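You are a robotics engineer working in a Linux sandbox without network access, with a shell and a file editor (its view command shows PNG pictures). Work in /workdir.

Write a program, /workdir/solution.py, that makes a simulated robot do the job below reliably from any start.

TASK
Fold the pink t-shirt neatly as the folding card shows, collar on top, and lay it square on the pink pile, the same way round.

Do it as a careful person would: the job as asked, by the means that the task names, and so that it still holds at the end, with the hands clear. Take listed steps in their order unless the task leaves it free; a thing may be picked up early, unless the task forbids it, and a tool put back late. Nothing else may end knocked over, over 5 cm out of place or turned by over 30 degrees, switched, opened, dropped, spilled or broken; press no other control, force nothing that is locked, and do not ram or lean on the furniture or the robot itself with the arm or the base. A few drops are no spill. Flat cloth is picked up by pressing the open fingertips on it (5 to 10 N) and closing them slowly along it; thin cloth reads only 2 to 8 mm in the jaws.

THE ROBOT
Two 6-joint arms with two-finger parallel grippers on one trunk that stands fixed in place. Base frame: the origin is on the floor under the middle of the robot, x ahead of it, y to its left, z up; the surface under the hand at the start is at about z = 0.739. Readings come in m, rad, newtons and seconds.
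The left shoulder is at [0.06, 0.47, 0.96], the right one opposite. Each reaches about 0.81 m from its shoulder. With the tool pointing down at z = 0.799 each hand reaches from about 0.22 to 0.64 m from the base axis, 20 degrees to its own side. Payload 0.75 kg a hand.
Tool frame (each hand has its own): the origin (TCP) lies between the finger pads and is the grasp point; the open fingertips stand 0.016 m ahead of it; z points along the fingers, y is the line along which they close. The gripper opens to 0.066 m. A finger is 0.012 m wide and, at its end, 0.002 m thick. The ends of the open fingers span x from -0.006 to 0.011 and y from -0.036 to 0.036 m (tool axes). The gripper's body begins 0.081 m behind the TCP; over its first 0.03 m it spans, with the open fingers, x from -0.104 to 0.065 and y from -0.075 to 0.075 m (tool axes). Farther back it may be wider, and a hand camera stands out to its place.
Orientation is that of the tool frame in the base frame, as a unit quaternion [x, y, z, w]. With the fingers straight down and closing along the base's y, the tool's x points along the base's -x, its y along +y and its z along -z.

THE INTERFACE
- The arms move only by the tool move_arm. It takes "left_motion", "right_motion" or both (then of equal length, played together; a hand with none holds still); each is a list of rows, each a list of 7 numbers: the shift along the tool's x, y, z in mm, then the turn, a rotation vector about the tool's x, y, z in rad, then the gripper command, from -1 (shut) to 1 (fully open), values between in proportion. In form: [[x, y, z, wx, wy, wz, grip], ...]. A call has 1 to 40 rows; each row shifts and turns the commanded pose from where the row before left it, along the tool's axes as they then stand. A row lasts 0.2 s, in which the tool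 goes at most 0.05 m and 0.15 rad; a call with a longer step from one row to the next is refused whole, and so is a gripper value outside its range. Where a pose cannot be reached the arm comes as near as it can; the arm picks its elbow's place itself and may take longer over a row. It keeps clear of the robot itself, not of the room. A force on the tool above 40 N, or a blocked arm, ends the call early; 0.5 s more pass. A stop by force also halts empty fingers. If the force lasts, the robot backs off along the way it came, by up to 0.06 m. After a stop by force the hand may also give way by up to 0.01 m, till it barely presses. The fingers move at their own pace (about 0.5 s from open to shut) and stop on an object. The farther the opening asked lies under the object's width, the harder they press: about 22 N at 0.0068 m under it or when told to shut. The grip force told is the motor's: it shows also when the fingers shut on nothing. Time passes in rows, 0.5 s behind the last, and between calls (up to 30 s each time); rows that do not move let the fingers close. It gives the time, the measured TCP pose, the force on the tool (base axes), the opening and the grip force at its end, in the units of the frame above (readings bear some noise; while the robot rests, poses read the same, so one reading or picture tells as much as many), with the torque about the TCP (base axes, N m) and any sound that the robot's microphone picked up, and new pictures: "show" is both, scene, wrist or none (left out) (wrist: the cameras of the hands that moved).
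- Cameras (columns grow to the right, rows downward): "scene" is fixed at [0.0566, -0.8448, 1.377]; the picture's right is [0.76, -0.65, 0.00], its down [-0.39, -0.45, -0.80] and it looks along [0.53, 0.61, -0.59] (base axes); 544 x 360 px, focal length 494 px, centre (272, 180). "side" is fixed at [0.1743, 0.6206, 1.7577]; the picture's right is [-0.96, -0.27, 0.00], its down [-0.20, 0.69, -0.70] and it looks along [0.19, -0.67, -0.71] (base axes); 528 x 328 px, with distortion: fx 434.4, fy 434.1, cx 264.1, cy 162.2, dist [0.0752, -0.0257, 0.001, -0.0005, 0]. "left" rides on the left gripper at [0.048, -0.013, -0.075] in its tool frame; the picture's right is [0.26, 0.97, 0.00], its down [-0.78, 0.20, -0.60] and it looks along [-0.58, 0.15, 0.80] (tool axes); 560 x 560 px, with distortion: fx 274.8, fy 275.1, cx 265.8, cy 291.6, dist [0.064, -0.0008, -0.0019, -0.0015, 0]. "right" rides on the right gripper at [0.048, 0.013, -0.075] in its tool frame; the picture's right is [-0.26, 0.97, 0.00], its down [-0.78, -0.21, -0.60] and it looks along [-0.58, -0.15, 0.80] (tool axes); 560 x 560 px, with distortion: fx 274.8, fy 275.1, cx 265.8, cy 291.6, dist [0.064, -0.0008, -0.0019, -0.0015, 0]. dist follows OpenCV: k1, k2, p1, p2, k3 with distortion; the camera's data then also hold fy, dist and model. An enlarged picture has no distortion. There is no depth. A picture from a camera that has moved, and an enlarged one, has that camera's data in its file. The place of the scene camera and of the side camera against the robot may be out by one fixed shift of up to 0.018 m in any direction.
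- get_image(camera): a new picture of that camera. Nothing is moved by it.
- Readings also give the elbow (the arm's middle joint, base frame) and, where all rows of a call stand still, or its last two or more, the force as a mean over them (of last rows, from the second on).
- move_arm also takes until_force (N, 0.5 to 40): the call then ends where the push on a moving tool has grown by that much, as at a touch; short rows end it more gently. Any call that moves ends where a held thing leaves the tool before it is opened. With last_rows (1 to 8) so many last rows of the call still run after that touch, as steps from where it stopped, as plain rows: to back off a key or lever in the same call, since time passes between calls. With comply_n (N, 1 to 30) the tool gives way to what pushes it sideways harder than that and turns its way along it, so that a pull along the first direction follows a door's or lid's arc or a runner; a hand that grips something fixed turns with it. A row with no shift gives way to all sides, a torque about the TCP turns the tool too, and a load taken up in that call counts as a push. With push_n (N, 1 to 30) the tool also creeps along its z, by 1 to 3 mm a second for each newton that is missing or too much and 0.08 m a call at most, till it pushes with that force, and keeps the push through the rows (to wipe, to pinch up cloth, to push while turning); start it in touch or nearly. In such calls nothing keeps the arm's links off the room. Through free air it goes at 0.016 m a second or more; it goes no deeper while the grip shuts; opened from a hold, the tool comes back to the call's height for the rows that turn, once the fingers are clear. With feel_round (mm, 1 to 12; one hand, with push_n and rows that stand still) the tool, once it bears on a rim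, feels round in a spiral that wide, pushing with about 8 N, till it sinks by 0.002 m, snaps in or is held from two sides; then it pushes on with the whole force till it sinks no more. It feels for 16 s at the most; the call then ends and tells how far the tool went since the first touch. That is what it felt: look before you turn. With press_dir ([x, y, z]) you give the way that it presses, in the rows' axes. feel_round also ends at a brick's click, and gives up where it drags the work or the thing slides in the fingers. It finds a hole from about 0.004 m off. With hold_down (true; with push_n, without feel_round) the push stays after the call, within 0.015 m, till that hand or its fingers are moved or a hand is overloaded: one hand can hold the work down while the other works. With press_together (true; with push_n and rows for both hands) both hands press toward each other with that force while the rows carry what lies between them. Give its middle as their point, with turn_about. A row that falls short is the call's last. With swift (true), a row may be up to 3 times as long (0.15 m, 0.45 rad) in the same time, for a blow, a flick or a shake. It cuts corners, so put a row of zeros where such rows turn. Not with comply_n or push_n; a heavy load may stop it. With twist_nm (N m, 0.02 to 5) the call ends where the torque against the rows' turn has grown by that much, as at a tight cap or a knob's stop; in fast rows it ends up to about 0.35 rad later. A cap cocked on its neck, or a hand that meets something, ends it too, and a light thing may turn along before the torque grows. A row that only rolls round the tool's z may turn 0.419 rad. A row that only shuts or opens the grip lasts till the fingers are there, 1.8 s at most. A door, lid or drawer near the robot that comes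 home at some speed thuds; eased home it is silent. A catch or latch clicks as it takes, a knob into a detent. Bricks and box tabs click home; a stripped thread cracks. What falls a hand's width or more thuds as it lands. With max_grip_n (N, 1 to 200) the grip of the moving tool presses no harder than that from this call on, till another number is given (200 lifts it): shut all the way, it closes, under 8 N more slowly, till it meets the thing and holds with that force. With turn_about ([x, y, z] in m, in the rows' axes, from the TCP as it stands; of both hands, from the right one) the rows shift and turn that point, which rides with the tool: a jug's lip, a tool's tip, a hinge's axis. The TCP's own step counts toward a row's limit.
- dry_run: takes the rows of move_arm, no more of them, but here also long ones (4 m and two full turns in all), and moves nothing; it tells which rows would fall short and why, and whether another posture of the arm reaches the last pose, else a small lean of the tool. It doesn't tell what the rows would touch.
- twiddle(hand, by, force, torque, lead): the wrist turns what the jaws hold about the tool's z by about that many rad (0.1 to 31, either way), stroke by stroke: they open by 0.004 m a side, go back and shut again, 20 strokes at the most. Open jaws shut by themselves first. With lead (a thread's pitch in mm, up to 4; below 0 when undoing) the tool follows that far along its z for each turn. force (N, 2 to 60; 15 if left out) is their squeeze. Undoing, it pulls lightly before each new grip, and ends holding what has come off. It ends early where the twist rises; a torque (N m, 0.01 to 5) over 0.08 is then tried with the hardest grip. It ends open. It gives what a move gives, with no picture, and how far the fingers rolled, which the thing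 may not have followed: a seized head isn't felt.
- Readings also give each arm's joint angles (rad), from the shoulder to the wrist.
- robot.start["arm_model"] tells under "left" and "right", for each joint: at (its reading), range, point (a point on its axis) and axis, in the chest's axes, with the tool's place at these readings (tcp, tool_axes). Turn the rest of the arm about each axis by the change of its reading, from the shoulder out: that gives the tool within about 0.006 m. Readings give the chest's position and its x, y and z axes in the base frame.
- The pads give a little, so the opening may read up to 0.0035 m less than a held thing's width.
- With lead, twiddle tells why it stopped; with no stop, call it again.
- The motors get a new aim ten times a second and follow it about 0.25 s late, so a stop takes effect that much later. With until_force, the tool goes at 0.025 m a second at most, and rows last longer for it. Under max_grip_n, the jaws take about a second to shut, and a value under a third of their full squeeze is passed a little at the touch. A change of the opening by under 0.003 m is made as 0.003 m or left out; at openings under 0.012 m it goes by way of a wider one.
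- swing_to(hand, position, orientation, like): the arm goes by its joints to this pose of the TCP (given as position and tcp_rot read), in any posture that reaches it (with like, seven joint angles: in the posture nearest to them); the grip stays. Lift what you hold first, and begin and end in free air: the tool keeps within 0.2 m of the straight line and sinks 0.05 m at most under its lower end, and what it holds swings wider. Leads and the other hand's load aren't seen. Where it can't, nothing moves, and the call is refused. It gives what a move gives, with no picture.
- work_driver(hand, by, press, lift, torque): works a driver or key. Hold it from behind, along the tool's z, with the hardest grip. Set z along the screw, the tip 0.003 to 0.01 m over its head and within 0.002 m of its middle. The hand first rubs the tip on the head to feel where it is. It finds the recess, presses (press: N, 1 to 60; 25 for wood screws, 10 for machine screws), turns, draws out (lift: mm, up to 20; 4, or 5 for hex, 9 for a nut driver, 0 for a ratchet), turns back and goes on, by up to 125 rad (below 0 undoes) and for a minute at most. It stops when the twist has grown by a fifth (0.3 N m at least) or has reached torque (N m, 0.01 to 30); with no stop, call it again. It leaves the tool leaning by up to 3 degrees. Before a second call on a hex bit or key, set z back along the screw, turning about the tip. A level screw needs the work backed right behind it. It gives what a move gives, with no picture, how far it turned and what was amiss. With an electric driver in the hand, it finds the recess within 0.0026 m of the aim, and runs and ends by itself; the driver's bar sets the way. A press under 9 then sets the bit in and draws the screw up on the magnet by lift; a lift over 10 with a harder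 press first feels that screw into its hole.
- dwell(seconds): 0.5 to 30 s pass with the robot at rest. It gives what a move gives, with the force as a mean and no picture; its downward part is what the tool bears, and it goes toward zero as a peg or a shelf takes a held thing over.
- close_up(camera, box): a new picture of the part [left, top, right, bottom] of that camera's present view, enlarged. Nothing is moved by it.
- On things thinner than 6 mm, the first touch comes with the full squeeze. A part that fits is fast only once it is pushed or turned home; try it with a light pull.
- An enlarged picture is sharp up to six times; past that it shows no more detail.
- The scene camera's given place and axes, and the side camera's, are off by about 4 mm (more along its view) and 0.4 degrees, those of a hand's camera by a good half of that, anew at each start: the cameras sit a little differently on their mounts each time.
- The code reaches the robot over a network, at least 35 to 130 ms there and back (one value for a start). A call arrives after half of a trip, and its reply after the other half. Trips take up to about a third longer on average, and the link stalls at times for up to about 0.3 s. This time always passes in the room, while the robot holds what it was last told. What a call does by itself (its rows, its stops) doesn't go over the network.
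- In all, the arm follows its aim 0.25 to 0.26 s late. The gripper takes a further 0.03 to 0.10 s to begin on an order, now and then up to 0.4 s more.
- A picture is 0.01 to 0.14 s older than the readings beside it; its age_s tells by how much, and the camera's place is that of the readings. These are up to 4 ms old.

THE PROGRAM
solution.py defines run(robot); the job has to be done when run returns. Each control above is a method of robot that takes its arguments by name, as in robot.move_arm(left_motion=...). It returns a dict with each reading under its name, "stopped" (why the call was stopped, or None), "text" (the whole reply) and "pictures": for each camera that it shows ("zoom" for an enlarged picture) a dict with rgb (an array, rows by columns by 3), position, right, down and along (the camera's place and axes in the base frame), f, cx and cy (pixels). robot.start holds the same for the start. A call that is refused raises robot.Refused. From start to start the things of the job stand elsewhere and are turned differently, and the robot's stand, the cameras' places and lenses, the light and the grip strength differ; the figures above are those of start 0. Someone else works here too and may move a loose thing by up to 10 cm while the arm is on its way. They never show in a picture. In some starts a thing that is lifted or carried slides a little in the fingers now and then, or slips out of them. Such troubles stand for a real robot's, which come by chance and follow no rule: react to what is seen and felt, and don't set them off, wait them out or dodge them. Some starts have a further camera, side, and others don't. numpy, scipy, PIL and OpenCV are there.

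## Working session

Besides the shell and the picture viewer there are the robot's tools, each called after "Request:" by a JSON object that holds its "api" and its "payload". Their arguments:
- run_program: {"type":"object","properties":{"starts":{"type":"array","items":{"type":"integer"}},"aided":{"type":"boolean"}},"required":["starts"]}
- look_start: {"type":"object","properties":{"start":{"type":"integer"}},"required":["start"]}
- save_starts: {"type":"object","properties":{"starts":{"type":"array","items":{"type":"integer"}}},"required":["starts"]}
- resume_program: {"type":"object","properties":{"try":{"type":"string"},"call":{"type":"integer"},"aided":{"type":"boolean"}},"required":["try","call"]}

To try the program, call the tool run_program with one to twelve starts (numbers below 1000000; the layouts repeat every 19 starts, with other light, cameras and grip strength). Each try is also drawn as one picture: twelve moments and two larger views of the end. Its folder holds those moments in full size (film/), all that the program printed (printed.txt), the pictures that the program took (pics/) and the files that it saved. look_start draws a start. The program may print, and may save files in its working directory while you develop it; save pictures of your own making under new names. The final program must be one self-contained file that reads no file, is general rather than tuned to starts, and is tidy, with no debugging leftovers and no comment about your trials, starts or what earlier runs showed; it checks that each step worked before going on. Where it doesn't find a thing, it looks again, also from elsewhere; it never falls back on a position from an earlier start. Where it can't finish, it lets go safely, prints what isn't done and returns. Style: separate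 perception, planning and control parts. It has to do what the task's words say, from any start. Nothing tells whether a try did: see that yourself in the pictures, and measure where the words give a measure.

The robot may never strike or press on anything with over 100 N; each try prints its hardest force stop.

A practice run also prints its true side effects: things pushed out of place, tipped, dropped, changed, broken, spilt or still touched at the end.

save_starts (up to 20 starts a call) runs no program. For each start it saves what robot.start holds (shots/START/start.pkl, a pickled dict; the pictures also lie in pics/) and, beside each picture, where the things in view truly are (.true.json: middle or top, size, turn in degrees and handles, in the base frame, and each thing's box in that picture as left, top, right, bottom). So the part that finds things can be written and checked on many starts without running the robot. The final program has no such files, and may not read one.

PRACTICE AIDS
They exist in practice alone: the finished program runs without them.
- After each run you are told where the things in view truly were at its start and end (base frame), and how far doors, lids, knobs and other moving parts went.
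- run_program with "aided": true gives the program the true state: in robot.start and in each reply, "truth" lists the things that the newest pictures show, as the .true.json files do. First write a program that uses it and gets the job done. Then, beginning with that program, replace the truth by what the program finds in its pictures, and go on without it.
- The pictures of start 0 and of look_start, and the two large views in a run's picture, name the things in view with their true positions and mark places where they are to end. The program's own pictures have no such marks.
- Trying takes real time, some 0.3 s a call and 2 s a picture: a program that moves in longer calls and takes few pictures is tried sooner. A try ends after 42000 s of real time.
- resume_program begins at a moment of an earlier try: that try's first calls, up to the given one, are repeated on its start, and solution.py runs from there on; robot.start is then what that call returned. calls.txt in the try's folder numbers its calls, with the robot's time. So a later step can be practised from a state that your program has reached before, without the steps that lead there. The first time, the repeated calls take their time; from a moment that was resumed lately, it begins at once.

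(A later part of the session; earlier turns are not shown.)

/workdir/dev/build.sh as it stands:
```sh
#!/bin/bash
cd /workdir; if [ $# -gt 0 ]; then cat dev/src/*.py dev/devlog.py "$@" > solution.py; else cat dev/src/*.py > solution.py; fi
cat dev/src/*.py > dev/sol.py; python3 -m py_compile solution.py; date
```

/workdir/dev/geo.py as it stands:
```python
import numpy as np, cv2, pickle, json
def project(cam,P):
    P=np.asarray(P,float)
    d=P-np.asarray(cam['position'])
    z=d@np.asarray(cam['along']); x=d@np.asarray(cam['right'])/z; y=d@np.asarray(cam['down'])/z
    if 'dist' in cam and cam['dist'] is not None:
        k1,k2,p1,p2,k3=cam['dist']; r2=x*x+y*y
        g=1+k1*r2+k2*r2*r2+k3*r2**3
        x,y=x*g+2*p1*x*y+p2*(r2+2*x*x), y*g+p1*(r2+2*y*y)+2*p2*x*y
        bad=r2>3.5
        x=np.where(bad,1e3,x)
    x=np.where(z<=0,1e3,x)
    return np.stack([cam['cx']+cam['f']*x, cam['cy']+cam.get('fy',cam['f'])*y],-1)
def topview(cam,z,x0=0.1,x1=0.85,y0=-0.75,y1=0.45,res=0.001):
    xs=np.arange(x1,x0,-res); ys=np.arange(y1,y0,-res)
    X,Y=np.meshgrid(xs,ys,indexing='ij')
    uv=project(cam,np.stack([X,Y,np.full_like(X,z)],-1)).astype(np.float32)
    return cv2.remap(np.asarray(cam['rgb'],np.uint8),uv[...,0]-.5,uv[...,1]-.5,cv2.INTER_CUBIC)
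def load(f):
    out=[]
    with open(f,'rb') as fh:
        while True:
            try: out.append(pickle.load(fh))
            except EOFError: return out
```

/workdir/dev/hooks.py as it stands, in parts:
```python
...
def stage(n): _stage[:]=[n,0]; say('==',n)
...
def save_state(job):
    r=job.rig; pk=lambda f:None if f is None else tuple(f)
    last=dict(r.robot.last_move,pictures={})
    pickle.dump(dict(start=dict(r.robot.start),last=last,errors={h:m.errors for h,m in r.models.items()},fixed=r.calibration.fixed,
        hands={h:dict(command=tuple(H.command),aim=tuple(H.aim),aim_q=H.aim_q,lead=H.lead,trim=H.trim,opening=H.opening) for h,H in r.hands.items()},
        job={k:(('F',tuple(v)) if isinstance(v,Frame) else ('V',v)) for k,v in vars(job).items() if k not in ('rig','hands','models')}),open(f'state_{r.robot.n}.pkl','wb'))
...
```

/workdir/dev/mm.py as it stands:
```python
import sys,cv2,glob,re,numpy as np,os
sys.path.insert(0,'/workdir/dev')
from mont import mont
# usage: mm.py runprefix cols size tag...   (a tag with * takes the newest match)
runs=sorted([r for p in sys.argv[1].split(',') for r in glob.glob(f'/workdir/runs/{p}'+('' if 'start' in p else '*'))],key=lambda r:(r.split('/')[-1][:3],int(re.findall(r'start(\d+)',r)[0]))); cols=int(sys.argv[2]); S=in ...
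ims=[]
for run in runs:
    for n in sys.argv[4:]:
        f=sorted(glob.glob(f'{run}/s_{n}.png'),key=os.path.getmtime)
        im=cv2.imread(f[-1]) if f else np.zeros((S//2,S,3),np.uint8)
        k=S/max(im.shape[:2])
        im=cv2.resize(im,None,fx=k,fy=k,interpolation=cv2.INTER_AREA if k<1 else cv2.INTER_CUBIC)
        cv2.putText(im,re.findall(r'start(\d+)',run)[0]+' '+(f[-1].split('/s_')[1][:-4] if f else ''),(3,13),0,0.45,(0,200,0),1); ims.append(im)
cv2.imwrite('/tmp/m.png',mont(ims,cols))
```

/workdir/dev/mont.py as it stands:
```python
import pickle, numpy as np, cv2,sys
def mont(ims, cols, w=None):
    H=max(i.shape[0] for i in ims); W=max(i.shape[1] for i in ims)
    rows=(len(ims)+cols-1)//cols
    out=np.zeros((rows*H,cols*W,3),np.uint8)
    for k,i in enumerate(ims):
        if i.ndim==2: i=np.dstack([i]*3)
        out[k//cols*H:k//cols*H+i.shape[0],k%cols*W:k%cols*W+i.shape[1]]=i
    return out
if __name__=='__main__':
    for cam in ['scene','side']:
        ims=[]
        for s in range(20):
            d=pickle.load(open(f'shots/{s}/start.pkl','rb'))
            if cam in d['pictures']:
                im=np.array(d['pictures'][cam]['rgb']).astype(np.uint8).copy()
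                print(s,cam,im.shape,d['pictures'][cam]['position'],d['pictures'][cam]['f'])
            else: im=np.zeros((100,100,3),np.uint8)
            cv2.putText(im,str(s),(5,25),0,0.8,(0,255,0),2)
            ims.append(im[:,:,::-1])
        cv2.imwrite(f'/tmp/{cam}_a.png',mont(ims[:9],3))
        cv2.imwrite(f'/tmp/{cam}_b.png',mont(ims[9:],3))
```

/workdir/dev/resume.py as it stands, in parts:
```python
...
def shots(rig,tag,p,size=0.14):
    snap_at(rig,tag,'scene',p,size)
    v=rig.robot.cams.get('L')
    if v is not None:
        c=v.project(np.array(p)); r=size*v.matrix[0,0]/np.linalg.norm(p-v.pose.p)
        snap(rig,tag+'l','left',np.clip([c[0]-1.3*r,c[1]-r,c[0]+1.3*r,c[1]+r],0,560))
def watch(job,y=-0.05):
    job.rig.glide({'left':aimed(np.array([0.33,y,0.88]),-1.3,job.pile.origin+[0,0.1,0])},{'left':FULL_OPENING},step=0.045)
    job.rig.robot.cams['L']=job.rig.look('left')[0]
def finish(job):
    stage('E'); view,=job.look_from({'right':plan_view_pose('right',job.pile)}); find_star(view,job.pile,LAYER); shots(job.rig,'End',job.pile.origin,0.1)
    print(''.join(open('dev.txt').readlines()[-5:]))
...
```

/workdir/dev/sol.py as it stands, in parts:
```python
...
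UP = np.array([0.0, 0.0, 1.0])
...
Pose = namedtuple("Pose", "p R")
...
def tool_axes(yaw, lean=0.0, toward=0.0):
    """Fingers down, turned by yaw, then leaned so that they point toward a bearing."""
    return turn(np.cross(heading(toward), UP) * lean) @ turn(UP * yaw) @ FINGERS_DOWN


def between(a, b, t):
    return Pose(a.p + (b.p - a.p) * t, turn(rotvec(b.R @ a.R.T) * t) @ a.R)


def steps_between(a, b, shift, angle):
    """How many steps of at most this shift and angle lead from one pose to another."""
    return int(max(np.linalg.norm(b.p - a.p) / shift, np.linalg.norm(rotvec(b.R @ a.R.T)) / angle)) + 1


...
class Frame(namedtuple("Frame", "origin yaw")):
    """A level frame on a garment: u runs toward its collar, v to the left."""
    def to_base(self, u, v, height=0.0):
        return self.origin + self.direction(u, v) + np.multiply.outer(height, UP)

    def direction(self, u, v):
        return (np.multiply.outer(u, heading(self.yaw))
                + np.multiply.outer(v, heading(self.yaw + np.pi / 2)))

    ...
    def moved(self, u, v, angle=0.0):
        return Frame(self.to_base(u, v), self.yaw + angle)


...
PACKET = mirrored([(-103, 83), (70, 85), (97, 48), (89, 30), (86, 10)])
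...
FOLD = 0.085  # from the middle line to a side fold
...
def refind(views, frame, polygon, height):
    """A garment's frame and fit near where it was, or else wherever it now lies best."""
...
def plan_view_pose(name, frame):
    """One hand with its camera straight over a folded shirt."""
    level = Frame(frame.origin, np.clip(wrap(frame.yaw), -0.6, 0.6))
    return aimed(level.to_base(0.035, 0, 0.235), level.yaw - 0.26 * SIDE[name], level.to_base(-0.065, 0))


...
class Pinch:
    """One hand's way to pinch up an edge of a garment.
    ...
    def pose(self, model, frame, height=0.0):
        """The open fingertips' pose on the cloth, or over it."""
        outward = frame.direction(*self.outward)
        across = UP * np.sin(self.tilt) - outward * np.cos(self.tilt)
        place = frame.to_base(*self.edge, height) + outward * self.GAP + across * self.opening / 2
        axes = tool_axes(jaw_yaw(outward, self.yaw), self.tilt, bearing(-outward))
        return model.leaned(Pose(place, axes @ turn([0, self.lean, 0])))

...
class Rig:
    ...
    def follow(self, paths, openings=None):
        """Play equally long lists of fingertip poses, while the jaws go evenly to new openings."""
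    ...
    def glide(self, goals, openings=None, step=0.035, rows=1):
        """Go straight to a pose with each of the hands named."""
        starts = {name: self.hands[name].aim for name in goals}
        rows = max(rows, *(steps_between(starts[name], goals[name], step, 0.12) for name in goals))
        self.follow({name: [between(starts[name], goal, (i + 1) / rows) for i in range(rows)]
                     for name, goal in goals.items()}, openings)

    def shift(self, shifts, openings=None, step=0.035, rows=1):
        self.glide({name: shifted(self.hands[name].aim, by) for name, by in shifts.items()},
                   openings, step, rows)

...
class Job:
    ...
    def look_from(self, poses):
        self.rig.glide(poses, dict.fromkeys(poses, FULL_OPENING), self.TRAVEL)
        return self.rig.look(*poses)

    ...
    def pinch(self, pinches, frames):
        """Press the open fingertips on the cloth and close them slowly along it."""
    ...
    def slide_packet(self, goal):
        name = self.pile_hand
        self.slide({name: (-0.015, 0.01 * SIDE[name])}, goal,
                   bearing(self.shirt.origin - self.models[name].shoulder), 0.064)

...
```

View /tmp/m.png

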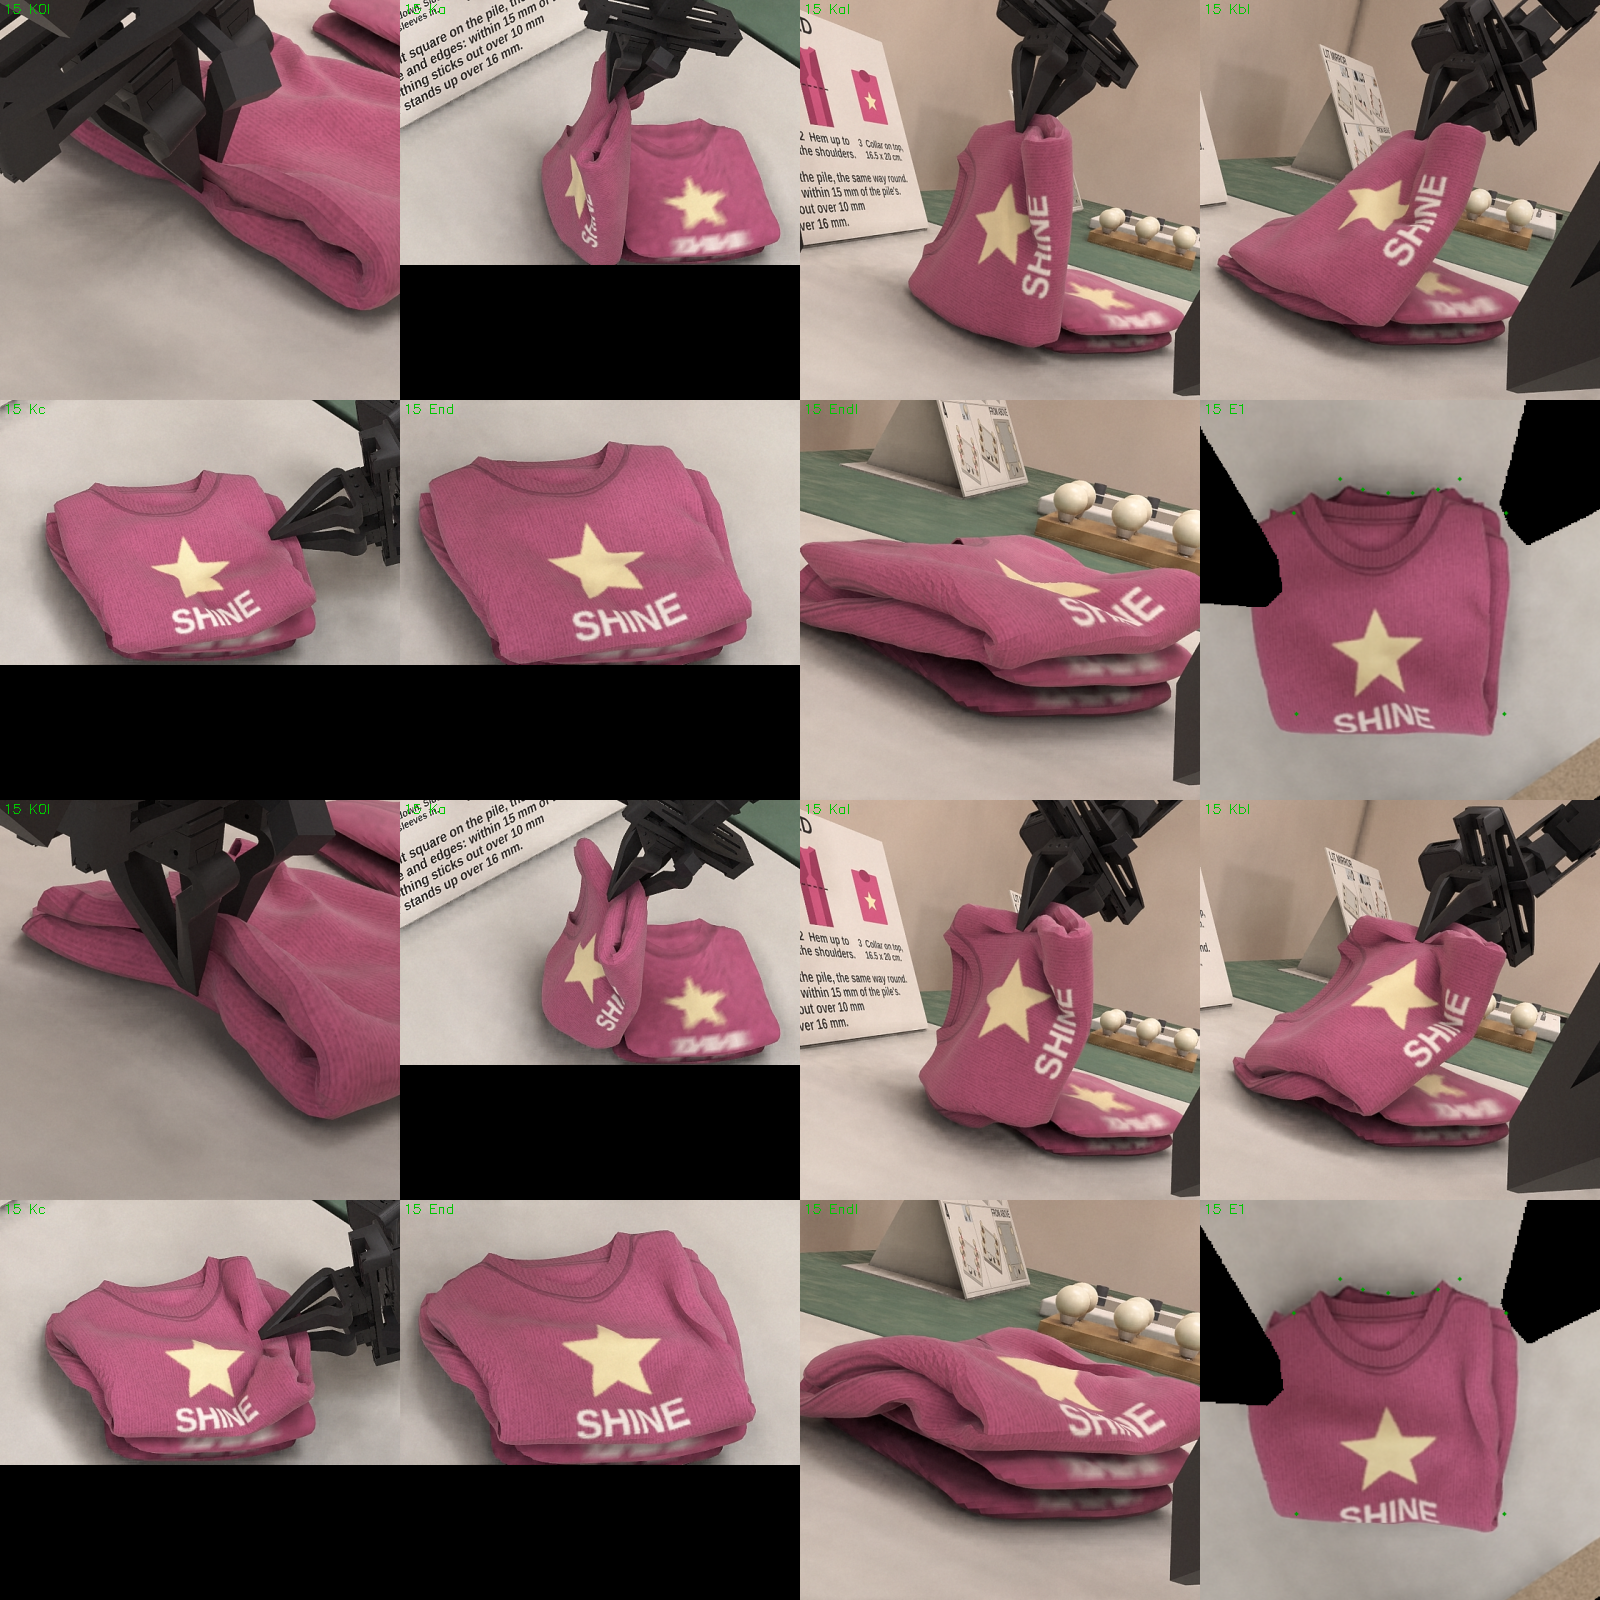

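```bash
cd /workdir && grep -H "^E1 true\|^P1\|^Hx1\|^Lx1" runs/011_start{5,13,15,16,17,18}/dev.txt | cut -c10-230; python3 - <<'E'
import sys; sys.path.insert(0,'dev')
from geo import load
import numpy as np
for r in ('012','013','014'):
    last=None
    for i,(n,kw,x) in enumerate(load(f'runs/{r}_start15/log.pkl')):
        for t in x.get('truth') or []:
            if t['name']=='pink t-shirt':
                k=np.round(np.array(t['own_corners']+[t['neck']])*1000).astype(int)
                if last is None or np.abs(k-last).max()>5: print(r,i,k.tolist())
                last=k
E
```

```text
start5/dev.txt:Lx1 n 87 (226,13,-1.9) (226,1,1.2) 0.69 [-0.  7.] ([[7, -43], [9, 34], [303, -59], [297, 37], [386, -7]], 24) -84:80 -84:82 -83:77 -83:75 -80:71 u1:381 u7:380 u2:370
start5/dev.txt:Hx1 n 118 (517,1,1.2) (529,4,2.0) 0.59 [5. 9.] ([[384, -49], [391, 40], [304, -55], [296, 43], [383, 1]], 39) -81:81 -89:81 -80:81 u199:376 u197:377 u201:382
start5/dev.txt:P1 n 131 (437,-173,-8.1) (433,-171,-7.4) 0.97 [5. 6.] ([[386, -47], [394, 42], [308, -53], [299, 46], [386, 3]], 38) -83:84 -234:85 -258:85 u199:383 u196:382 u202:385
start5/dev.txt:E1 true [[-95, -60], [62, -65], [56, 113], [-118, 95]] ([[65, 89], [75, -24], [-11, 75], [-17, -21], [66, 36]], 52)
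start13/dev.txt:Lx1 n 86 (228,12,-1.3) (229,5,1.7) 0.66 [12.  7.] ([[15, -43], [12, 34], [309, -50], [317, 41], [388, -5]], 32) -96:85 -88:82 -85:78 -84:77 -80:72 u3:380 u6:378 u1:375
start13/dev.txt:Hx1 n 117 (519,7,0.2) (530,3,-0.3) 0.74 [4. 2.] ([[370, -28], [380, 37], [319, -41], [322, 48], [393, 6]], 35) -81:83 -88:84 -78:81 u201:370 u198:384 u198:383
start13/dev.txt:P1 n 133 (365,-269,-7.8) (367,-262,-5.6) 0.81 [8. 4.] ([[372, -31], [382, 35], [320, -44], [326, 47], [396, 2]], 33) -270:92 -270:89 -270:84 u195:385 u195:388 u197:389
start13/dev.txt:E1 true [[-108, -61], [50, -97], [85, 78], [-95, 92]] ([[76, 40], [68, -52], [16, 48], [11, -34], [82, 1]], 44)
start15/dev.txt:Lx1 n 85 (249,13,-2.2) (249,-23,4.8) 0.65 [12.  4.] ([[6, -47], [13, 58], [303, -51], [308, 30], [386, -9]], 31) -85:98 -88:94 -82:84 -82:81 -77:74 u0:380 u4:380 u6:382
start15/dev.txt:Hx1 n 116 (517,9,-0.1) (532,8,-1.2) 0.72 [3. 4.] ([[383, -52], [383, 42], [309, -52], [311, 32], [387, -7]], 35) -83:83 -83:84 -78:80 u201:382 u197:382 u199:382
start15/dev.txt:P1 n 133 (443,-316,-6.8) (441,-313,-5.5) 0.80 [9. 2.] ([[381, -52], [382, 44], [307, -52], [311, 34], [387, -7]], 34) -262:90 -270:93 -270:90 u197:385 u194:387 u197:387
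start15/dev.txt:E1 true [[-113, -62], [52, -66], [38, 123], [-126, 90]] ([[47, 92], [61, -23], [-24, 77], [-14, 0], [53, 51]], 45)
start16/dev.txt:Lx1 n 97 (267,13,-2.5) (269,-14,2.9) 0.74 [10.  6.] ([[5, -44], [16, 54], [307, -48], [301, 33], [387, -3]], 29) -83:95 -86:88 -81:82 -81:76 -77:71 u1:380 u5:380 u3:373
start16/dev.txt:Hx1 n 130 (521,-1,2.5) (536,-2,0.3) 0.69 [-0.  6.] ([[386, -38], [380, 44], [310, -48], [300, 36], [386, 3]], 44) -82:82 -78:82 -72:79 u202:377 u198:380 u201:379
start16/dev.txt:P1 n 146 (373,-334,24.1) (371,-325,25.2) 0.97 [3. 6.] ([[387, -45], [382, 37], [309, -53], [303, 32], [388, -4]], 42) -263:86 -270:84 -270:81 u199:385 u194:386 u198:386
start16/dev.txt:E1 true [[-91, 90], [-100, -72], [61, -97], [90, 80]] ([[89, 49], [75, -48], [16, 55], [0, -21], [85, 9]], 41)
start17/dev.txt:Lx1 n 108 (271,13,-2.1) (272,-11,2.9) 0.61 [16.  7.] ([[1, -40], [7, 65], [298, -47], [303, 35], [387, -7]], 27) -84:100 -87:100 -81:88 -84:77 -80:77 u-4:380 u5:381 u0:379
start17/dev.txt:Hx1 n 142 (509,-15,4.9) (526,-16,6.2) 0.69 [6. 4.] ([[384, -47], [380, 41], [304, -45], [305, 41], [389, 3]], 37) -81:84 -78:82 -82:81 u206:381 u199:383 u201:382
start17/dev.txt:P1 n 157 (442,-177,-7.8) (441,-176,-6.6) 0.75 [12.  4.] ([[385, -48], [381, 41], [304, -43], [306, 44], [390, 3]], 36) -206:95 -234:91 -263:84 u199:382 u194:386 u197:387
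start17/dev.txt:E1 true [[-108, -65], [52, -85], [64, 112], [-109, 104]] ([[71, 97], [64, -45], [-5, 64], [-10, -13], [70, 27]], 41)
start18/dev.txt:Lx1 n 82 (252,13,-3.4) (253,-7,0.8) 0.67 [4. 7.] ([[6, -41], [6, 52], [304, -47], [298, 28], [387, -2]], 27) -85:90 -88:88 -82:79 -84:74 -82:69 u-2:382 u7:381 u2:353
start18/dev.txt:Hx1 n 112 (526,-1,2.0) (541,-0,4.1) 0.58 [-0. 10.] ([[387, -31], [378, 41], [303, -46], [295, 33], [382, 8]], 40) -79:77 -80:81 -77:81 u206:377 u198:376 u202:375
start18/dev.txt:P1 n 129 (325,-210,26.8) (327,-207,28.5) 0.84 [5. 6.] ([[392, -38], [384, 35], [307, -50], [300, 29], [389, 2]], 40) -262:85 -270:85 -270:82 u203:385 u196:383 u198:381
start18/dev.txt:E1 true [[-82, 82], [-88, -78], [74, -100], [84, 83]] ([[98, 37], [82, -51], [15, 42], [0, -22], [89, 1]], 51)
012 0 [[517, -373, 744], [527, -277, 745], [443, -365, 743], [455, -280, 744], [527, -328, 736]]
012 5 [[517, -373, 744], [527, -277, 744], [443, -364, 743], [456, -279, 738], [527, -328, 736]]
012 7 [[519, -368, 744], [526, -268, 741], [445, -359, 743], [457, -275, 737], [527, -322, 736]]
012 10 [[536, -450, 741], [531, -495, 853], [463, -446, 766], [472, -460, 843], [532, -479, 789]]
012 13 [[532, -473, 744], [471, -576, 811], [455, -466, 767], [437, -515, 825], [507, -522, 785]]
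012 16 [[521, -504, 768], [452, -624, 788], [436, -502, 780], [402, -573, 787], [484, -569, 779]]
013 0 [[517, -373, 744], [527, -277, 745], [443, -365, 743], [455, -280, 744], [527, -328, 736]]
013 11 [[544, -487, 735], [496, -521, 870], [467, -457, 782], [476, -456, 848], [528, -505, 820]]
013 13 [[544, -487, 735], [500, -519, 870], [467, -457, 783], [478, -453, 843], [532, -501, 821]]
013 14 [[543, -491, 736], [442, -589, 829], [453, -483, 785], [446, -508, 831], [488, -555, 800]]
013 17 [[537, -500, 736], [434, -618, 776], [445, -499, 780], [424, -545, 791], [485, -574, 778]]
014 0 [[517, -373, 744], [527, -277, 745], [443, -365, 743], [455, -280, 744], [527, -328, 736]]
014 5 [[517, -373, 744], [527, -277, 744], [443, -364, 743], [456, -279, 738], [527, -328, 736]]
014 7 [[519, -367, 744], [527, -269, 741], [445, -357, 743], [458, -274, 737], [527, -321, 736]]
014 10 [[539, -500, 736], [491, -514, 869], [470, -457, 805], [484, -477, 838], [532, -501, 841]]
014 13 [[536, -499, 736], [444, -587, 837], [446, -492, 798], [454, -524, 820], [492, -559, 819]]
014 16 [[534, -498, 736], [449, -632, 781], [438, -510, 779], [442, -550, 779], [482, -582, 778]]
```

View /workdir/runs/013_start15/film.png

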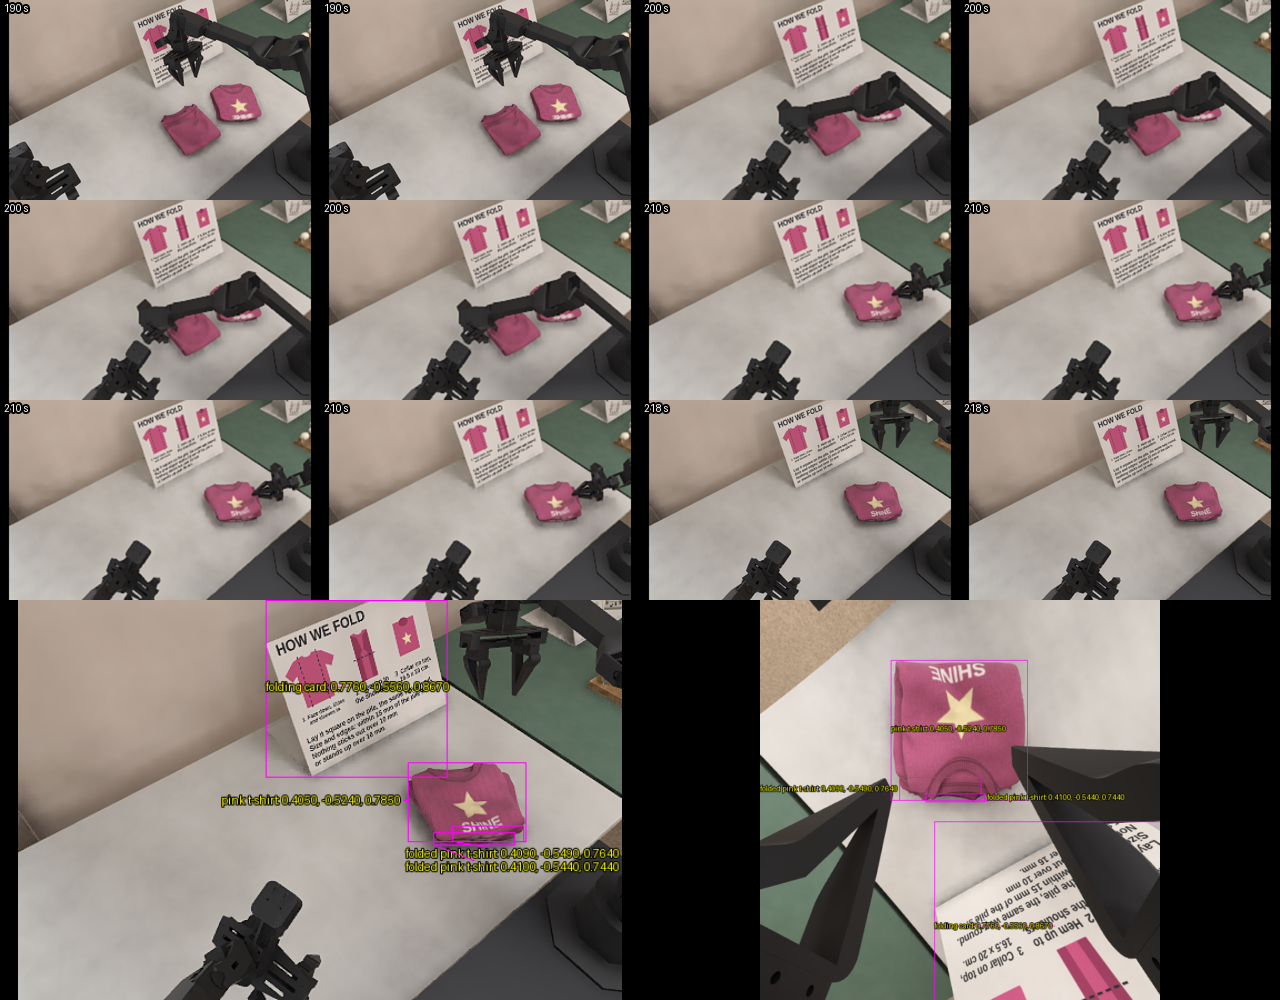

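```bash
cd /workdir && cat > dev/e9.py <<'E'
def restage(job,gap=0.2):
    stage('P'); foot=Frame(np.r_[job.pile.origin[:2],job.table],job.pile.yaw)
    job.slide_packet(foot.moved(0,gap)); views=job.look_from({'right':plan_view_pose('right',job.shirt)})
    job.shirt,_=refind(views,job.shirt,PACKET,job.edge_height); save_state(job); print(open('dev.txt').readlines()[-1]); return job
def page(job,bite=0.025,thick=0.020,u=0.0,high=0.115,lean=1.15,land=-0.078,zl=0.016,y=-0.05,roll=0.0):
    rig,pile,pk=job.rig,job.pile,job.shirt; H=job.hands['right']; watch(job,y)
    P=Pinch((u,FOLD),(0,1),bite,thick)
    rig.glide({'right':P.pose(H.model,pk,0.05)},step=0.045); job.pinch({'right':P},{'right':pk}); shots(rig,'K0',H.aim.p,0.07)
    a=H.aim; foot=Frame(np.r_[pile.origin[:2],job.table],pile.yaw); ax=lambda l:tool_axes(pile.yaw,l,pile.yaw+np.pi/2); T=pile.origin[2]-job.table
    way=[a,Pose(pk.to_base(u,0.04,0.05),a.R),Pose(foot.to_base(u,0.17,high-0.015),ax(-0.2)),Pose(foot.to_base(u,0.10,high),ax(0.2+roll)),Pose(foot.to_base(u,0.01,high+0.005),ax(0.65*lean)),Pose(foot.to_base(u,land+0.025,T+zl+0.03),ax(lean)),Pose(foot.to_base(u,land,T+zl),ax(lean))]
    leg=lambda i,j:[between(p,q,(k+1)/n) for p,q in zip(way[i:j],way[i+1:j+1]) for n in [steps_between(p,q,0.022,0.12)] for k in range(n)]
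    rig.follow({'right':leg(0,3)}); shots(rig,'Ka',H.aim.p-UP*0.06)
    rig.follow({'right':leg(3,4)}); shots(rig,'Kb',H.aim.p-UP*0.05)
    rig.follow({'right':leg(4,6)}); shots(rig,'Kc',pile.to_base(0,0,0.02),0.12)
    top=pile.direction(0,1)*np.cos(lean)+UP*np.sin(lean)
    rig.shift({'right':top*0.008},{'right':0.03},rows=3)
    rig.shift({'right':pile.direction(0,-0.05)+UP*0.005},step=0.015); rig.shift({'right':UP*0.08})
    finish(job)
E
cat > dev/queue.txt <<'E'
15 page(restage(R('011',133)))
E
dev/build.sh dev/hooks.py dev/e9.py dev/resume.py
```

```text
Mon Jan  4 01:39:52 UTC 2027
```

Request:
{"api": "resume_program", "payload": {"try": "011_start15", "call": 133, "aided": true}}

```text
start 15: the program ran to its end; ended at 227 s after 34 calls; force stops 0; side effects: none; picture: runs/015_start15/film.png
truly, at the start (base frame, m): pink t-shirt middle [0.415, -0.084, 0.736], its own corners (two of the hem, then the upper outer ends) [[0.203, -0.225, 0.736], [0.217, 0.076, 0.736], [0.527, 0.141, 0.737], [0.505, -0.319, 0.737]], the middle of its top edge [0.595, -0.092, 0.736], 100% lying open; folded pink t-shirt middle [0.409, -0.549, 0.764], turned -123.0 degrees; folded pink t-shirt middle [0.41, -0.544, 0.744], turned -125.0 degrees
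truly, at the end (base frame, m): pink t-shirt middle [0.395, -0.532, 0.787], its own corners (two of the hem, then the upper outer ends) [[0.509, -0.532, 0.786], [0.453, -0.614, 0.784], [0.441, -0.503, 0.786], [0.402, -0.574, 0.788]], the middle of its top edge [0.483, -0.575, 0.779], 28% lying open; folded pink t-shirt middle [0.404, -0.557, 0.764], turned -120.0 degrees; folded pink t-shirt middle [0.409, -0.545, 0.744], turned -125.0 degrees; folding card middle [0.776, -0.556, 0.867], turned -92.0 degrees
page(restage(R('011',133)))
P1 n 7 (525,-379,-33.1) (525,-367,-29.4) 0.86 [7. 1.] ([[384, -55], [384, 41], [309, -55], [313, 32], [388, -9]], 34) -227:89 -259:92 -270:89 u198:384 u195:386 u197:386

[32] clos 0s t=None scene
E1 star [-14.  13.] 8.0 [18. 10.]
E1 true [[-99, -68], [71, -59], [72, 101], [-103, 95]] ([[78, 74], [71, -25], [5, 65], [7, -16], [77, 24]], 39)
[33] clos 0s t=None scene
[34] clos 0s t=None left
```

```bash
cd /workdir; python3 dev/mm.py 015 5 360 P1 K0l Ka Kal Kb Kbl Kc End Endl E1; ls runs/015_start15/state*
```

```text
runs/015_start15/state_7.pkl
```

View /tmp/m.png

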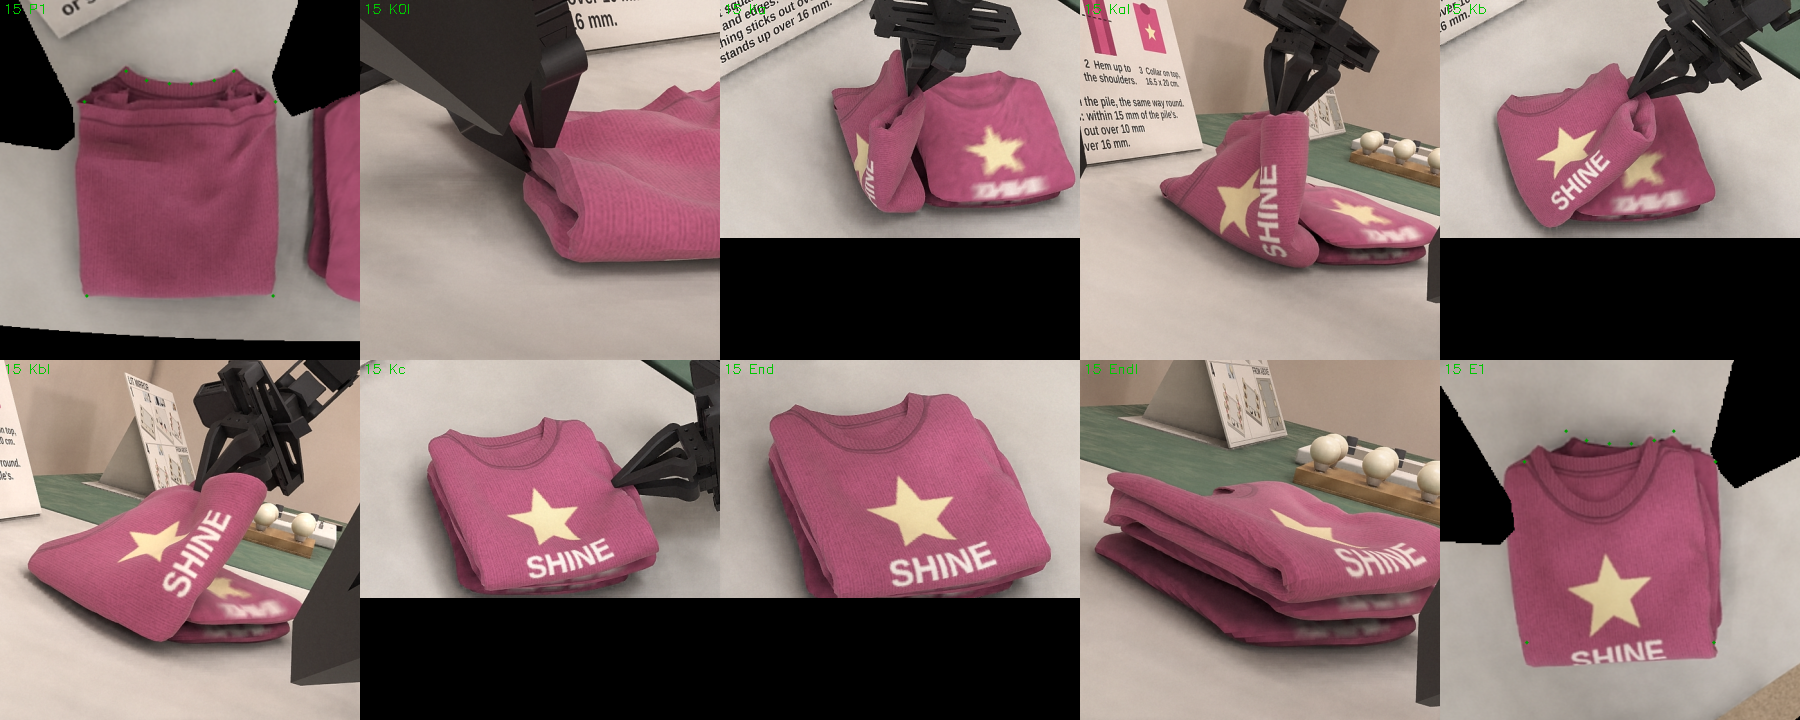

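```bash
cd /workdir && for s in 1 2 3 4 5 7 12 13 15 16 17 18; do echo "-- $s"; grep "^Rx1\|^Lx1\|^release\|^took" runs/011_start$s/dev.txt | awk 'NR==2||NR==3||NR==5||NR==6||NR==9' | sed 's/np.float64//g; s/, /,/g' | cut -c1-170; done
```

```text
-- 1
release (226,-13,3.0) ([[0,-55],[0,145],[307,224],[306,28],[382,-8]],32)
Rx1 n 54 (226,-13,3.0) (225,-8,2.0) 0.73 [8. 8.] ([[1,-50],[0,141],[305,224],[293,53],[382,-6]],23) -82:145 -83:141 -81:144 -79:226 -76:114 u-3:380 u6:380 u5:379
release (236,13,-2.2) ([[3,-61],[1,47],[305,-51],[286,38],[381,-2]],27)
Lx1 n 83 (236,13,-2.2) (235,1,0.9) 0.78 [6. 6.] ([[3,-50],[5,33],[302,-59],[290,40],[383,-10]],22) -84:91 -85:89 -84:80 -84:79 -80:77 u1:382 u7:381 u6:379
-- 2
release (276,-12,1.7) ([[4,-61],[6,151],[313,229],[313,34],[388,-2]],29)
Rx1 n 56 (276,-12,1.7) (279,-10,1.2) 0.86 [ 8. 10.] ([[2,-57],[3,148],[308,230],[300,45],[385,-1]],22) -92:150 -86:146 -82:148 -77:229 -75:120 u-4:378 u3:379 u4:381
release (273,13,-2.1) ([[3,-62],[11,48],[313,-34],[294,24],[386,-1]],35)
Lx1 n 86 (273,13,-2.1) (270,-4,1.0) 0.79 [4. 6.] ([[3,-48],[17,41],[300,-56],[297,27],[387,-5]],22) -84:84 -85:85 -79:83 -82:79 -79:72 u-2:379 u7:381 u3:382
-- 3
release (244,-13,1.8) ([[9,-41],[-1,150],[307,227],[310,37],[381,-6]],26)
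Rx1 n 54 (244,-13,1.8) (241,-6,0.2) 0.74 [ 2. 14.] ([[11,-42],[4,149],[304,228],[305,45],[383,-2]],27) -84:149 -83:148 -79:148 -74:229 -71:120 u-1:377 u7:382 u8:383
release (252,13,-3.5) ([[4,-55],[5,38],[309,-35],[293,28],[380,-1]],29)
Lx1 n 84 (252,13,-3.5) (252,-12,2.9) 0.66 [ 6. 10.] ([[4,-41],[8,45],[300,-53],[296,25],[382,-13]],30) -85:91 -86:86 -83:78 -85:76 -84:73 u-3:382 u5:381 u1:372
-- 4
release (266,-13,2.8) ([[1,-46],[5,151],[312,225],[316,29],[386,-6]],33)
Rx1 n 61 (266,-13,2.8) (266,1,-0.5) 0.78 [ 8. 14.] ([[3,-53],[6,146],[306,226],[297,57],[388,-3]],22) -96:150 -83:148 -77:147 -74:226 -72:121 u-5:378 u4:382 u5:382
release (272,13,-2.6) ([[2,-67],[13,53],[308,-47],[287,23],[386,-2]],32)
Lx1 n 86 (272,13,-2.6) (272,-19,3.7) 0.62 [10.  8.] ([[-1,-49],[17,69],[300,-59],[291,23],[386,-12]],26) -82:95 -87:92 -83:81 -85:76 -81:71 u-6:382 u5:381 u8:374
-- 5
release (211,-13,2.8) ([[10,-47],[4,147],[309,231],[315,39],[388,0]],31)
Rx1 n 55 (211,-13,2.8) (213,-12,2.5) 0.81 [ 2. 12.] ([[8,-29],[3,147],[308,231],[303,54],[387,1]],21) -79:149 -74:146 -75:149 -73:232 -72:120 u2:379 u6:380 u4:381
release (226,13,-1.9) ([[9,-54],[13,52],[314,-35],[293,42],[384,2]],37)
Lx1 n 87 (226,13,-1.9) (226,1,1.2) 0.69 [-0.  7.] ([[7,-43],[9,34],[303,-59],[297,37],[386,-7]],24) -84:80 -84:82 -83:77 -83:75 -80:71 u1:381 u7:380 u2:370
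took {'right': ([1.0,1.0],0.0067)}
-- 7
release (264,-13,2.6) ([[8,-40],[3,151],[308,235],[311,38],[387,5]],31)
Rx1 n 57 (264,-13,2.6) (267,-12,1.9) 0.80 [2. 8.] ([[7,-29],[3,155],[304,237],[300,55],[385,7]],25) -82:150 -85:146 -79:144 -78:224 -77:123 u2:381 u6:381 u7:381
release (270,12,-1.4) ([[9,-41],[6,53],[310,-25],[294,44],[384,9]],31)
Lx1 n 86 (270,12,-1.4) (272,-11,3.2) 0.61 [6. 8.] ([[8,-28],[20,57],[295,-40],[296,45],[383,2]],25) -84:92 -87:91 -84:89 -86:84 -84:78 u2:379 u4:379 u2:374
-- 12
release (264,-12,1.2) ([[8,-46],[3,155],[311,233],[307,35],[385,1]],37)
Rx1 n 53 (264,-12,1.2) (264,-7,0.2) 0.86 [10.  8.] ([[2,-47],[5,154],[307,232],[296,52],[384,1]],31) -85:152 -270:147 -270:147 -81:231 -76:120 u-1:382 u6:380 u6:380
release (266,13,-2.6) ([[1,-59],[3,46],[312,-26],[288,42],[383,7]],34)
Lx1 n 80 (266,13,-2.6) (267,-11,3.5) 0.75 [8. 6.] ([[0,-44],[5,46],[296,-58],[293,40],[384,-3]],23) -270:89 -270:92 -270:83 -85:82 -81:77 u-1:376 u5:379 u3:375
-- 13
release (217,-13,2.1) ([[13,-43],[3,144],[308,227],[320,39],[386,-4]],27)
Rx1 n 55 (217,-13,2.1) (214,-10,0.6) 0.87 [ 2. 14.] ([[15,-30],[7,149],[310,230],[320,48],[389,2]],22) -83:149 -83:148 -76:146 -76:225 -71:116 u1:371 u4:380 u5:379
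release (228,12,-1.3) ([[15,-39],[11,47],[317,-35],[316,47],[388,3]],30)
Lx1 n 86 (228,12,-1.3) (229,5,1.7) 0.66 [12.  7.] ([[15,-43],[12,34],[309,-50],[317,41],[388,-5]],32) -96:85 -88:82 -85:78 -84:77 -80:72 u3:380 u6:378 u1:375
took {'right': ([10.0,1.0],0.0087)}
-- 15
release (234,-12,0.5) ([[2,-59],[9,155],[318,226],[314,35],[388,-7]],27)
Rx1 n 55 (234,-12,0.5) (237,-3,-0.8) 0.78 [ 8. 12.] ([[1,-48],[5,147],[310,224],[310,33],[385,-8]],29) -87:150 -88:148 -81:148 -77:229 -73:116 u-2:378 u3:379 u5:379
release (249,13,-2.2) ([[7,-66],[9,46],[311,-45],[301,28],[383,-2]],31)
Lx1 n 85 (249,13,-2.2) (249,-23,4.8) 0.65 [12.  4.] ([[6,-47],[13,58],[303,-51],[308,30],[386,-9]],31) -85:98 -88:94 -82:84 -82:81 -77:74 u0:380 u4:380 u6:382
took {'right': ([12.0,3.0],0.0062)}
-- 16
release (264,-13,2.3) ([[5,-55],[4,147],[311,230],[313,31],[389,-1]],27)
Rx1 n 56 (264,-13,2.3) (263,-11,1.6) 0.82 [ 8. 14.] ([[4,-45],[7,151],[309,231],[307,45],[388,1]],25) -80:151 -86:147 -79:146 -74:230 -71:120 u2:372 u7:381 u7:380
release (267,13,-2.5) ([[5,-59],[15,52],[316,-36],[299,31],[387,1]],29)
Lx1 n 97 (267,13,-2.5) (269,-14,2.9) 0.74 [10.  6.] ([[5,-44],[16,54],[307,-48],[301,33],[387,-3]],29) -83:95 -86:88 -81:82 -81:76 -77:71 u1:380 u5:380 u3:373
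took {'right': ([7.0,-2.0],0.0069)}
-- 17
release (285,92,-0.6) ([[7,-149],[3,148],[311,225],[296,-231],[384,-7]],27)
Rx1 n 57 (285,92,-0.6) (282,90,-1.6) 0.93 [5. 9.] ([[12,-147],[3,150],[310,232],[307,-223],[387,1]],14) -146:148 -147:144 -146:144 -225:224 -122:116 u6:379 u4:380 u3:379
release (272,-12,1.3) ([[0,-42],[6,153],[314,229],[315,32],[388,-2]],31)
took {'left': ([1.0,1.0],0.0026),'right': ([-0.0,2.0],0.0019)}
took {'left': ([5.0,26.0],0.0033),'right': ([-1.0,4.0],0.0044)}
-- 18
release (238,-13,2.5) ([[9,-46],[2,156],[309,236],[316,43],[386,6]],36)
Rx1 n 54 (238,-13,2.5) (238,-6,0.8) 0.84 [ 4. 12.] ([[6,-38],[2,152],[305,236],[304,55],[386,7]],24) -82:147 -81:149 -79:149 -74:229 -72:121 u-4:378 u4:382 u6:382
release (252,13,-3.4) ([[5,-51],[8,46],[313,-26],[295,29],[384,6]],28)
Lx1 n 82 (252,13,-3.4) (253,-7,0.8) 0.67 [4. 7.] ([[6,-41],[6,52],[304,-47],[298,28],[387,-2]],27) -85:90 -88:88 -82:79 -84:74 -82:69 u-2:382 u7:381 u2:353
took {'right': ([2.0,-2.0],0.0062)}
```

```bash
cd /workdir && cat > /tmp/t.py <<'E'
import sys,re; sys.path.insert(0,'dev')
from geo import load
import numpy as np
for s in (15,4,13):
    txt=open(f'runs/011_start{s}/dev.txt').read(); seg=txt[txt.index('== L'):txt.index('Lx1')]; L=load(f'runs/011_start{s}/log.pkl')
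    lines=seg.split('\n'); k=[i for i,l in enumerate(lines) if l.startswith('took')][0]; print([l[:90] for l in lines if l.startswith('L1')])
    for l in lines[k-1:]:
        m=re.match(r'\[(\d+)\] move',l)
        if not m: continue
        T=[t for t in L[int(m[1])][2].get('truth') or [] if t['name']=='pink t-shirt']
        print(s,m[1],re.sub(r' +',' ',l[l.index('| r'):]),np.round(np.array(T[0]['own_corners'][:2]+[T[0]['neck']])*1000).astype(int).tolist() if T else '')
E
python3 /tmp/t.py
```

```text
['L1 n 64 (251,-95,0.0) (250,-88,0.3) 0.80 [16.  8.] ([[6, -54], [3, 146], [310, 223], [308,']
15 74 | r [275 52 739] e[0.9 5.9 4.1] F[ 4 10 4] o2.0  [[250, -132, 761], [260, 56, 745], [630, -91, 736]]
15 75 | r [271 24 761] e[-2.8 -3. -9.2] F[ 4 11 -3] o2.0  [[249, -136, 761], [256, 28, 766], [627, -85, 736]]
15 76 | r [290 138 766] e[ 3.2 -2.2 -3.5] F[ 0 -2 2] o1.9  [[256, -44, 761], [275, 138, 773], [634, -6, 736]]
15 77 | r [288 101 766] e[-1.9 -1.9 -8.8] F[ 2 6 -3] o1.9  [[256, -43, 761], [274, 103, 774], [634, -7, 736]]
15 79 | r [274 63 743] e[-1.8 -0.2 -2.8] F[2 5 0] o1.9  [[254, -54, 761], [260, 58, 753], [632, -4, 736]]
15 81 | r [274 55 747] e[-1.6 2.4 -1.5] F[ 3 8 -1] o22.0  [[259, -69, 761], [261, 40, 756], [634, 0, 736]]
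15 82 | r [274 35 805] e[-1.4 -2.1 -9. ] F[ 4 7 -3] o22.3  [[259, -70, 760], [257, 36, 753], [634, 0, 736]]
15 83 | r [ 447 -155 998] e[-1.8 0.4 -6.7] F[-5 -3 -3] o66.0  [[259, -70, 760], [257, 36, 753], [634, 0, 736]]
['L1 n 69 (280,-95,0.0) (285,-87,0.9) 0.75 [22.  8.] ([[0, -60], [2, 146], [311, 223], [291,']
4 75 | r [308 52 746] e[0.3 5. 3.9] F[ 3 11 4] o2.2  [[277, -134, 752], [298, 58, 748], [665, -87, 745]]
4 76 | r [308 26 766] e[ 0. -1.7 -11.1] F[ 4 12 -3] o2.2  [[277, -134, 752], [296, 31, 768], [663, -84, 745]]
4 77 | r [314 139 776] e[ 4.5 -1.2 -1.4] F[ 0 -1 2] o2.0  [[273, -45, 752], [300, 142, 780], [660, -10, 745]]
4 78 | r [311 101 770] e[ -1.2 -2. -12.7] F[-1 2 -4] o2.0  [[272, -46, 752], [298, 104, 774], [660, -10, 745]]
4 80 | r [299 63 750] e[-0.5 -0.2 -3.3] F[4 6 1] o2.0  [[271, -54, 753], [287, 65, 757], [657, -7, 745]]
4 82 | r [298 53 754] e[-0.2 0.8 -1.7] F[ 3 6 -1] o21.6  [[275, -67, 753], [288, 52, 762], [658, -6, 745]]
4 83 | r [298 34 813] e[-0.3 -2.8 -8.3] F[ 4 6 -4] o22.0  [[275, -68, 753], [285, 51, 768], [658, -6, 745]]
4 84 | r [ 460 -157 1007] e[ 0.2 -0.7 -5.1] F[-1 0 -4] o66.0  [[275, -68, 753], [285, 51, 768], [658, -6, 745]]
['L1 n 65 (227,-96,0.0) (228,-90,0.8) 0.83 [ 2. 10.] ([[14, -38], [7, 148], [315, 228], [316']
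13 75 | r [253 46 741] e[1. 2.6 0.8] F[ 4 11 3] o2.1  [[239, -117, 749], [238, 49, 749], [613, -81, 740]]
13 76 | r [254 20 765] e[ 1. -3. -11.1] F[ 4 12 -3] o2.1  [[239, -117, 749], [239, 25, 772], [612, -79, 740]]
13 77 | r [270 139 770] e[ 4.4 -1.4 -5.2] F[2 3 2] o2.1  [[243, -20, 749], [253, 139, 779], [617, 7, 740]]
13 78 | r [271 99 771] e[ 2. -3.5 -10.2] F[ 2 4 -3] o2.1  [[244, -19, 749], [254, 103, 780], [617, 7, 740]]
13 80 | r [255 60 744] e[ 0.9 -3.6 -6.9] F[ 2 8 -2] o2.1  [[242, -27, 749], [241, 59, 751], [616, 7, 740]]
13 82 | r [255 50 748] e[ 1.1 -2.1 -6. ] F[ 3 8 -2] o21.6  [[246, -36, 749], [243, 39, 760], [617, 11, 740]]
13 83 | r [251 34 810] e[-1.9 -3.4 -9.5] F[ 3 7 -4] o21.6  [[245, -38, 749], [240, 39, 758], [617, 11, 740]]
13 84 | r [ 428 -154 1006] e[ 0.4 -2.3 -4.5] F[-5 -2 -3] o65.7  [[245, -38, 749], [240, 39, 758], [617, 11, 740]]
```

```bash
cd /workdir && cat > dev/queue.txt <<'E'
16 page(R('015',7),u=0.012,high=0.135)
17 page(R('015',7),u=0.012,high=0.115,bite=0.02,thick=0.024,land=-0.085)
E
head -12 runs/015_start15/calls.txt; wc -l runs/015_start15/calls.txt
```

```text
1 2.5 s move_arm
2 2.7 s get_image
3 2.8 s get_image
4 5.2 s move_arm
5 5.3 s get_image
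6 5.5 s get_image
7 8.8 s move_arm
8 8.9 s get_image
9 9.1 s get_image
10 11.4 s move_arm
11 11.5 s get_image
12 11.6 s get_image
167 runs/015_start15/calls.txt
```

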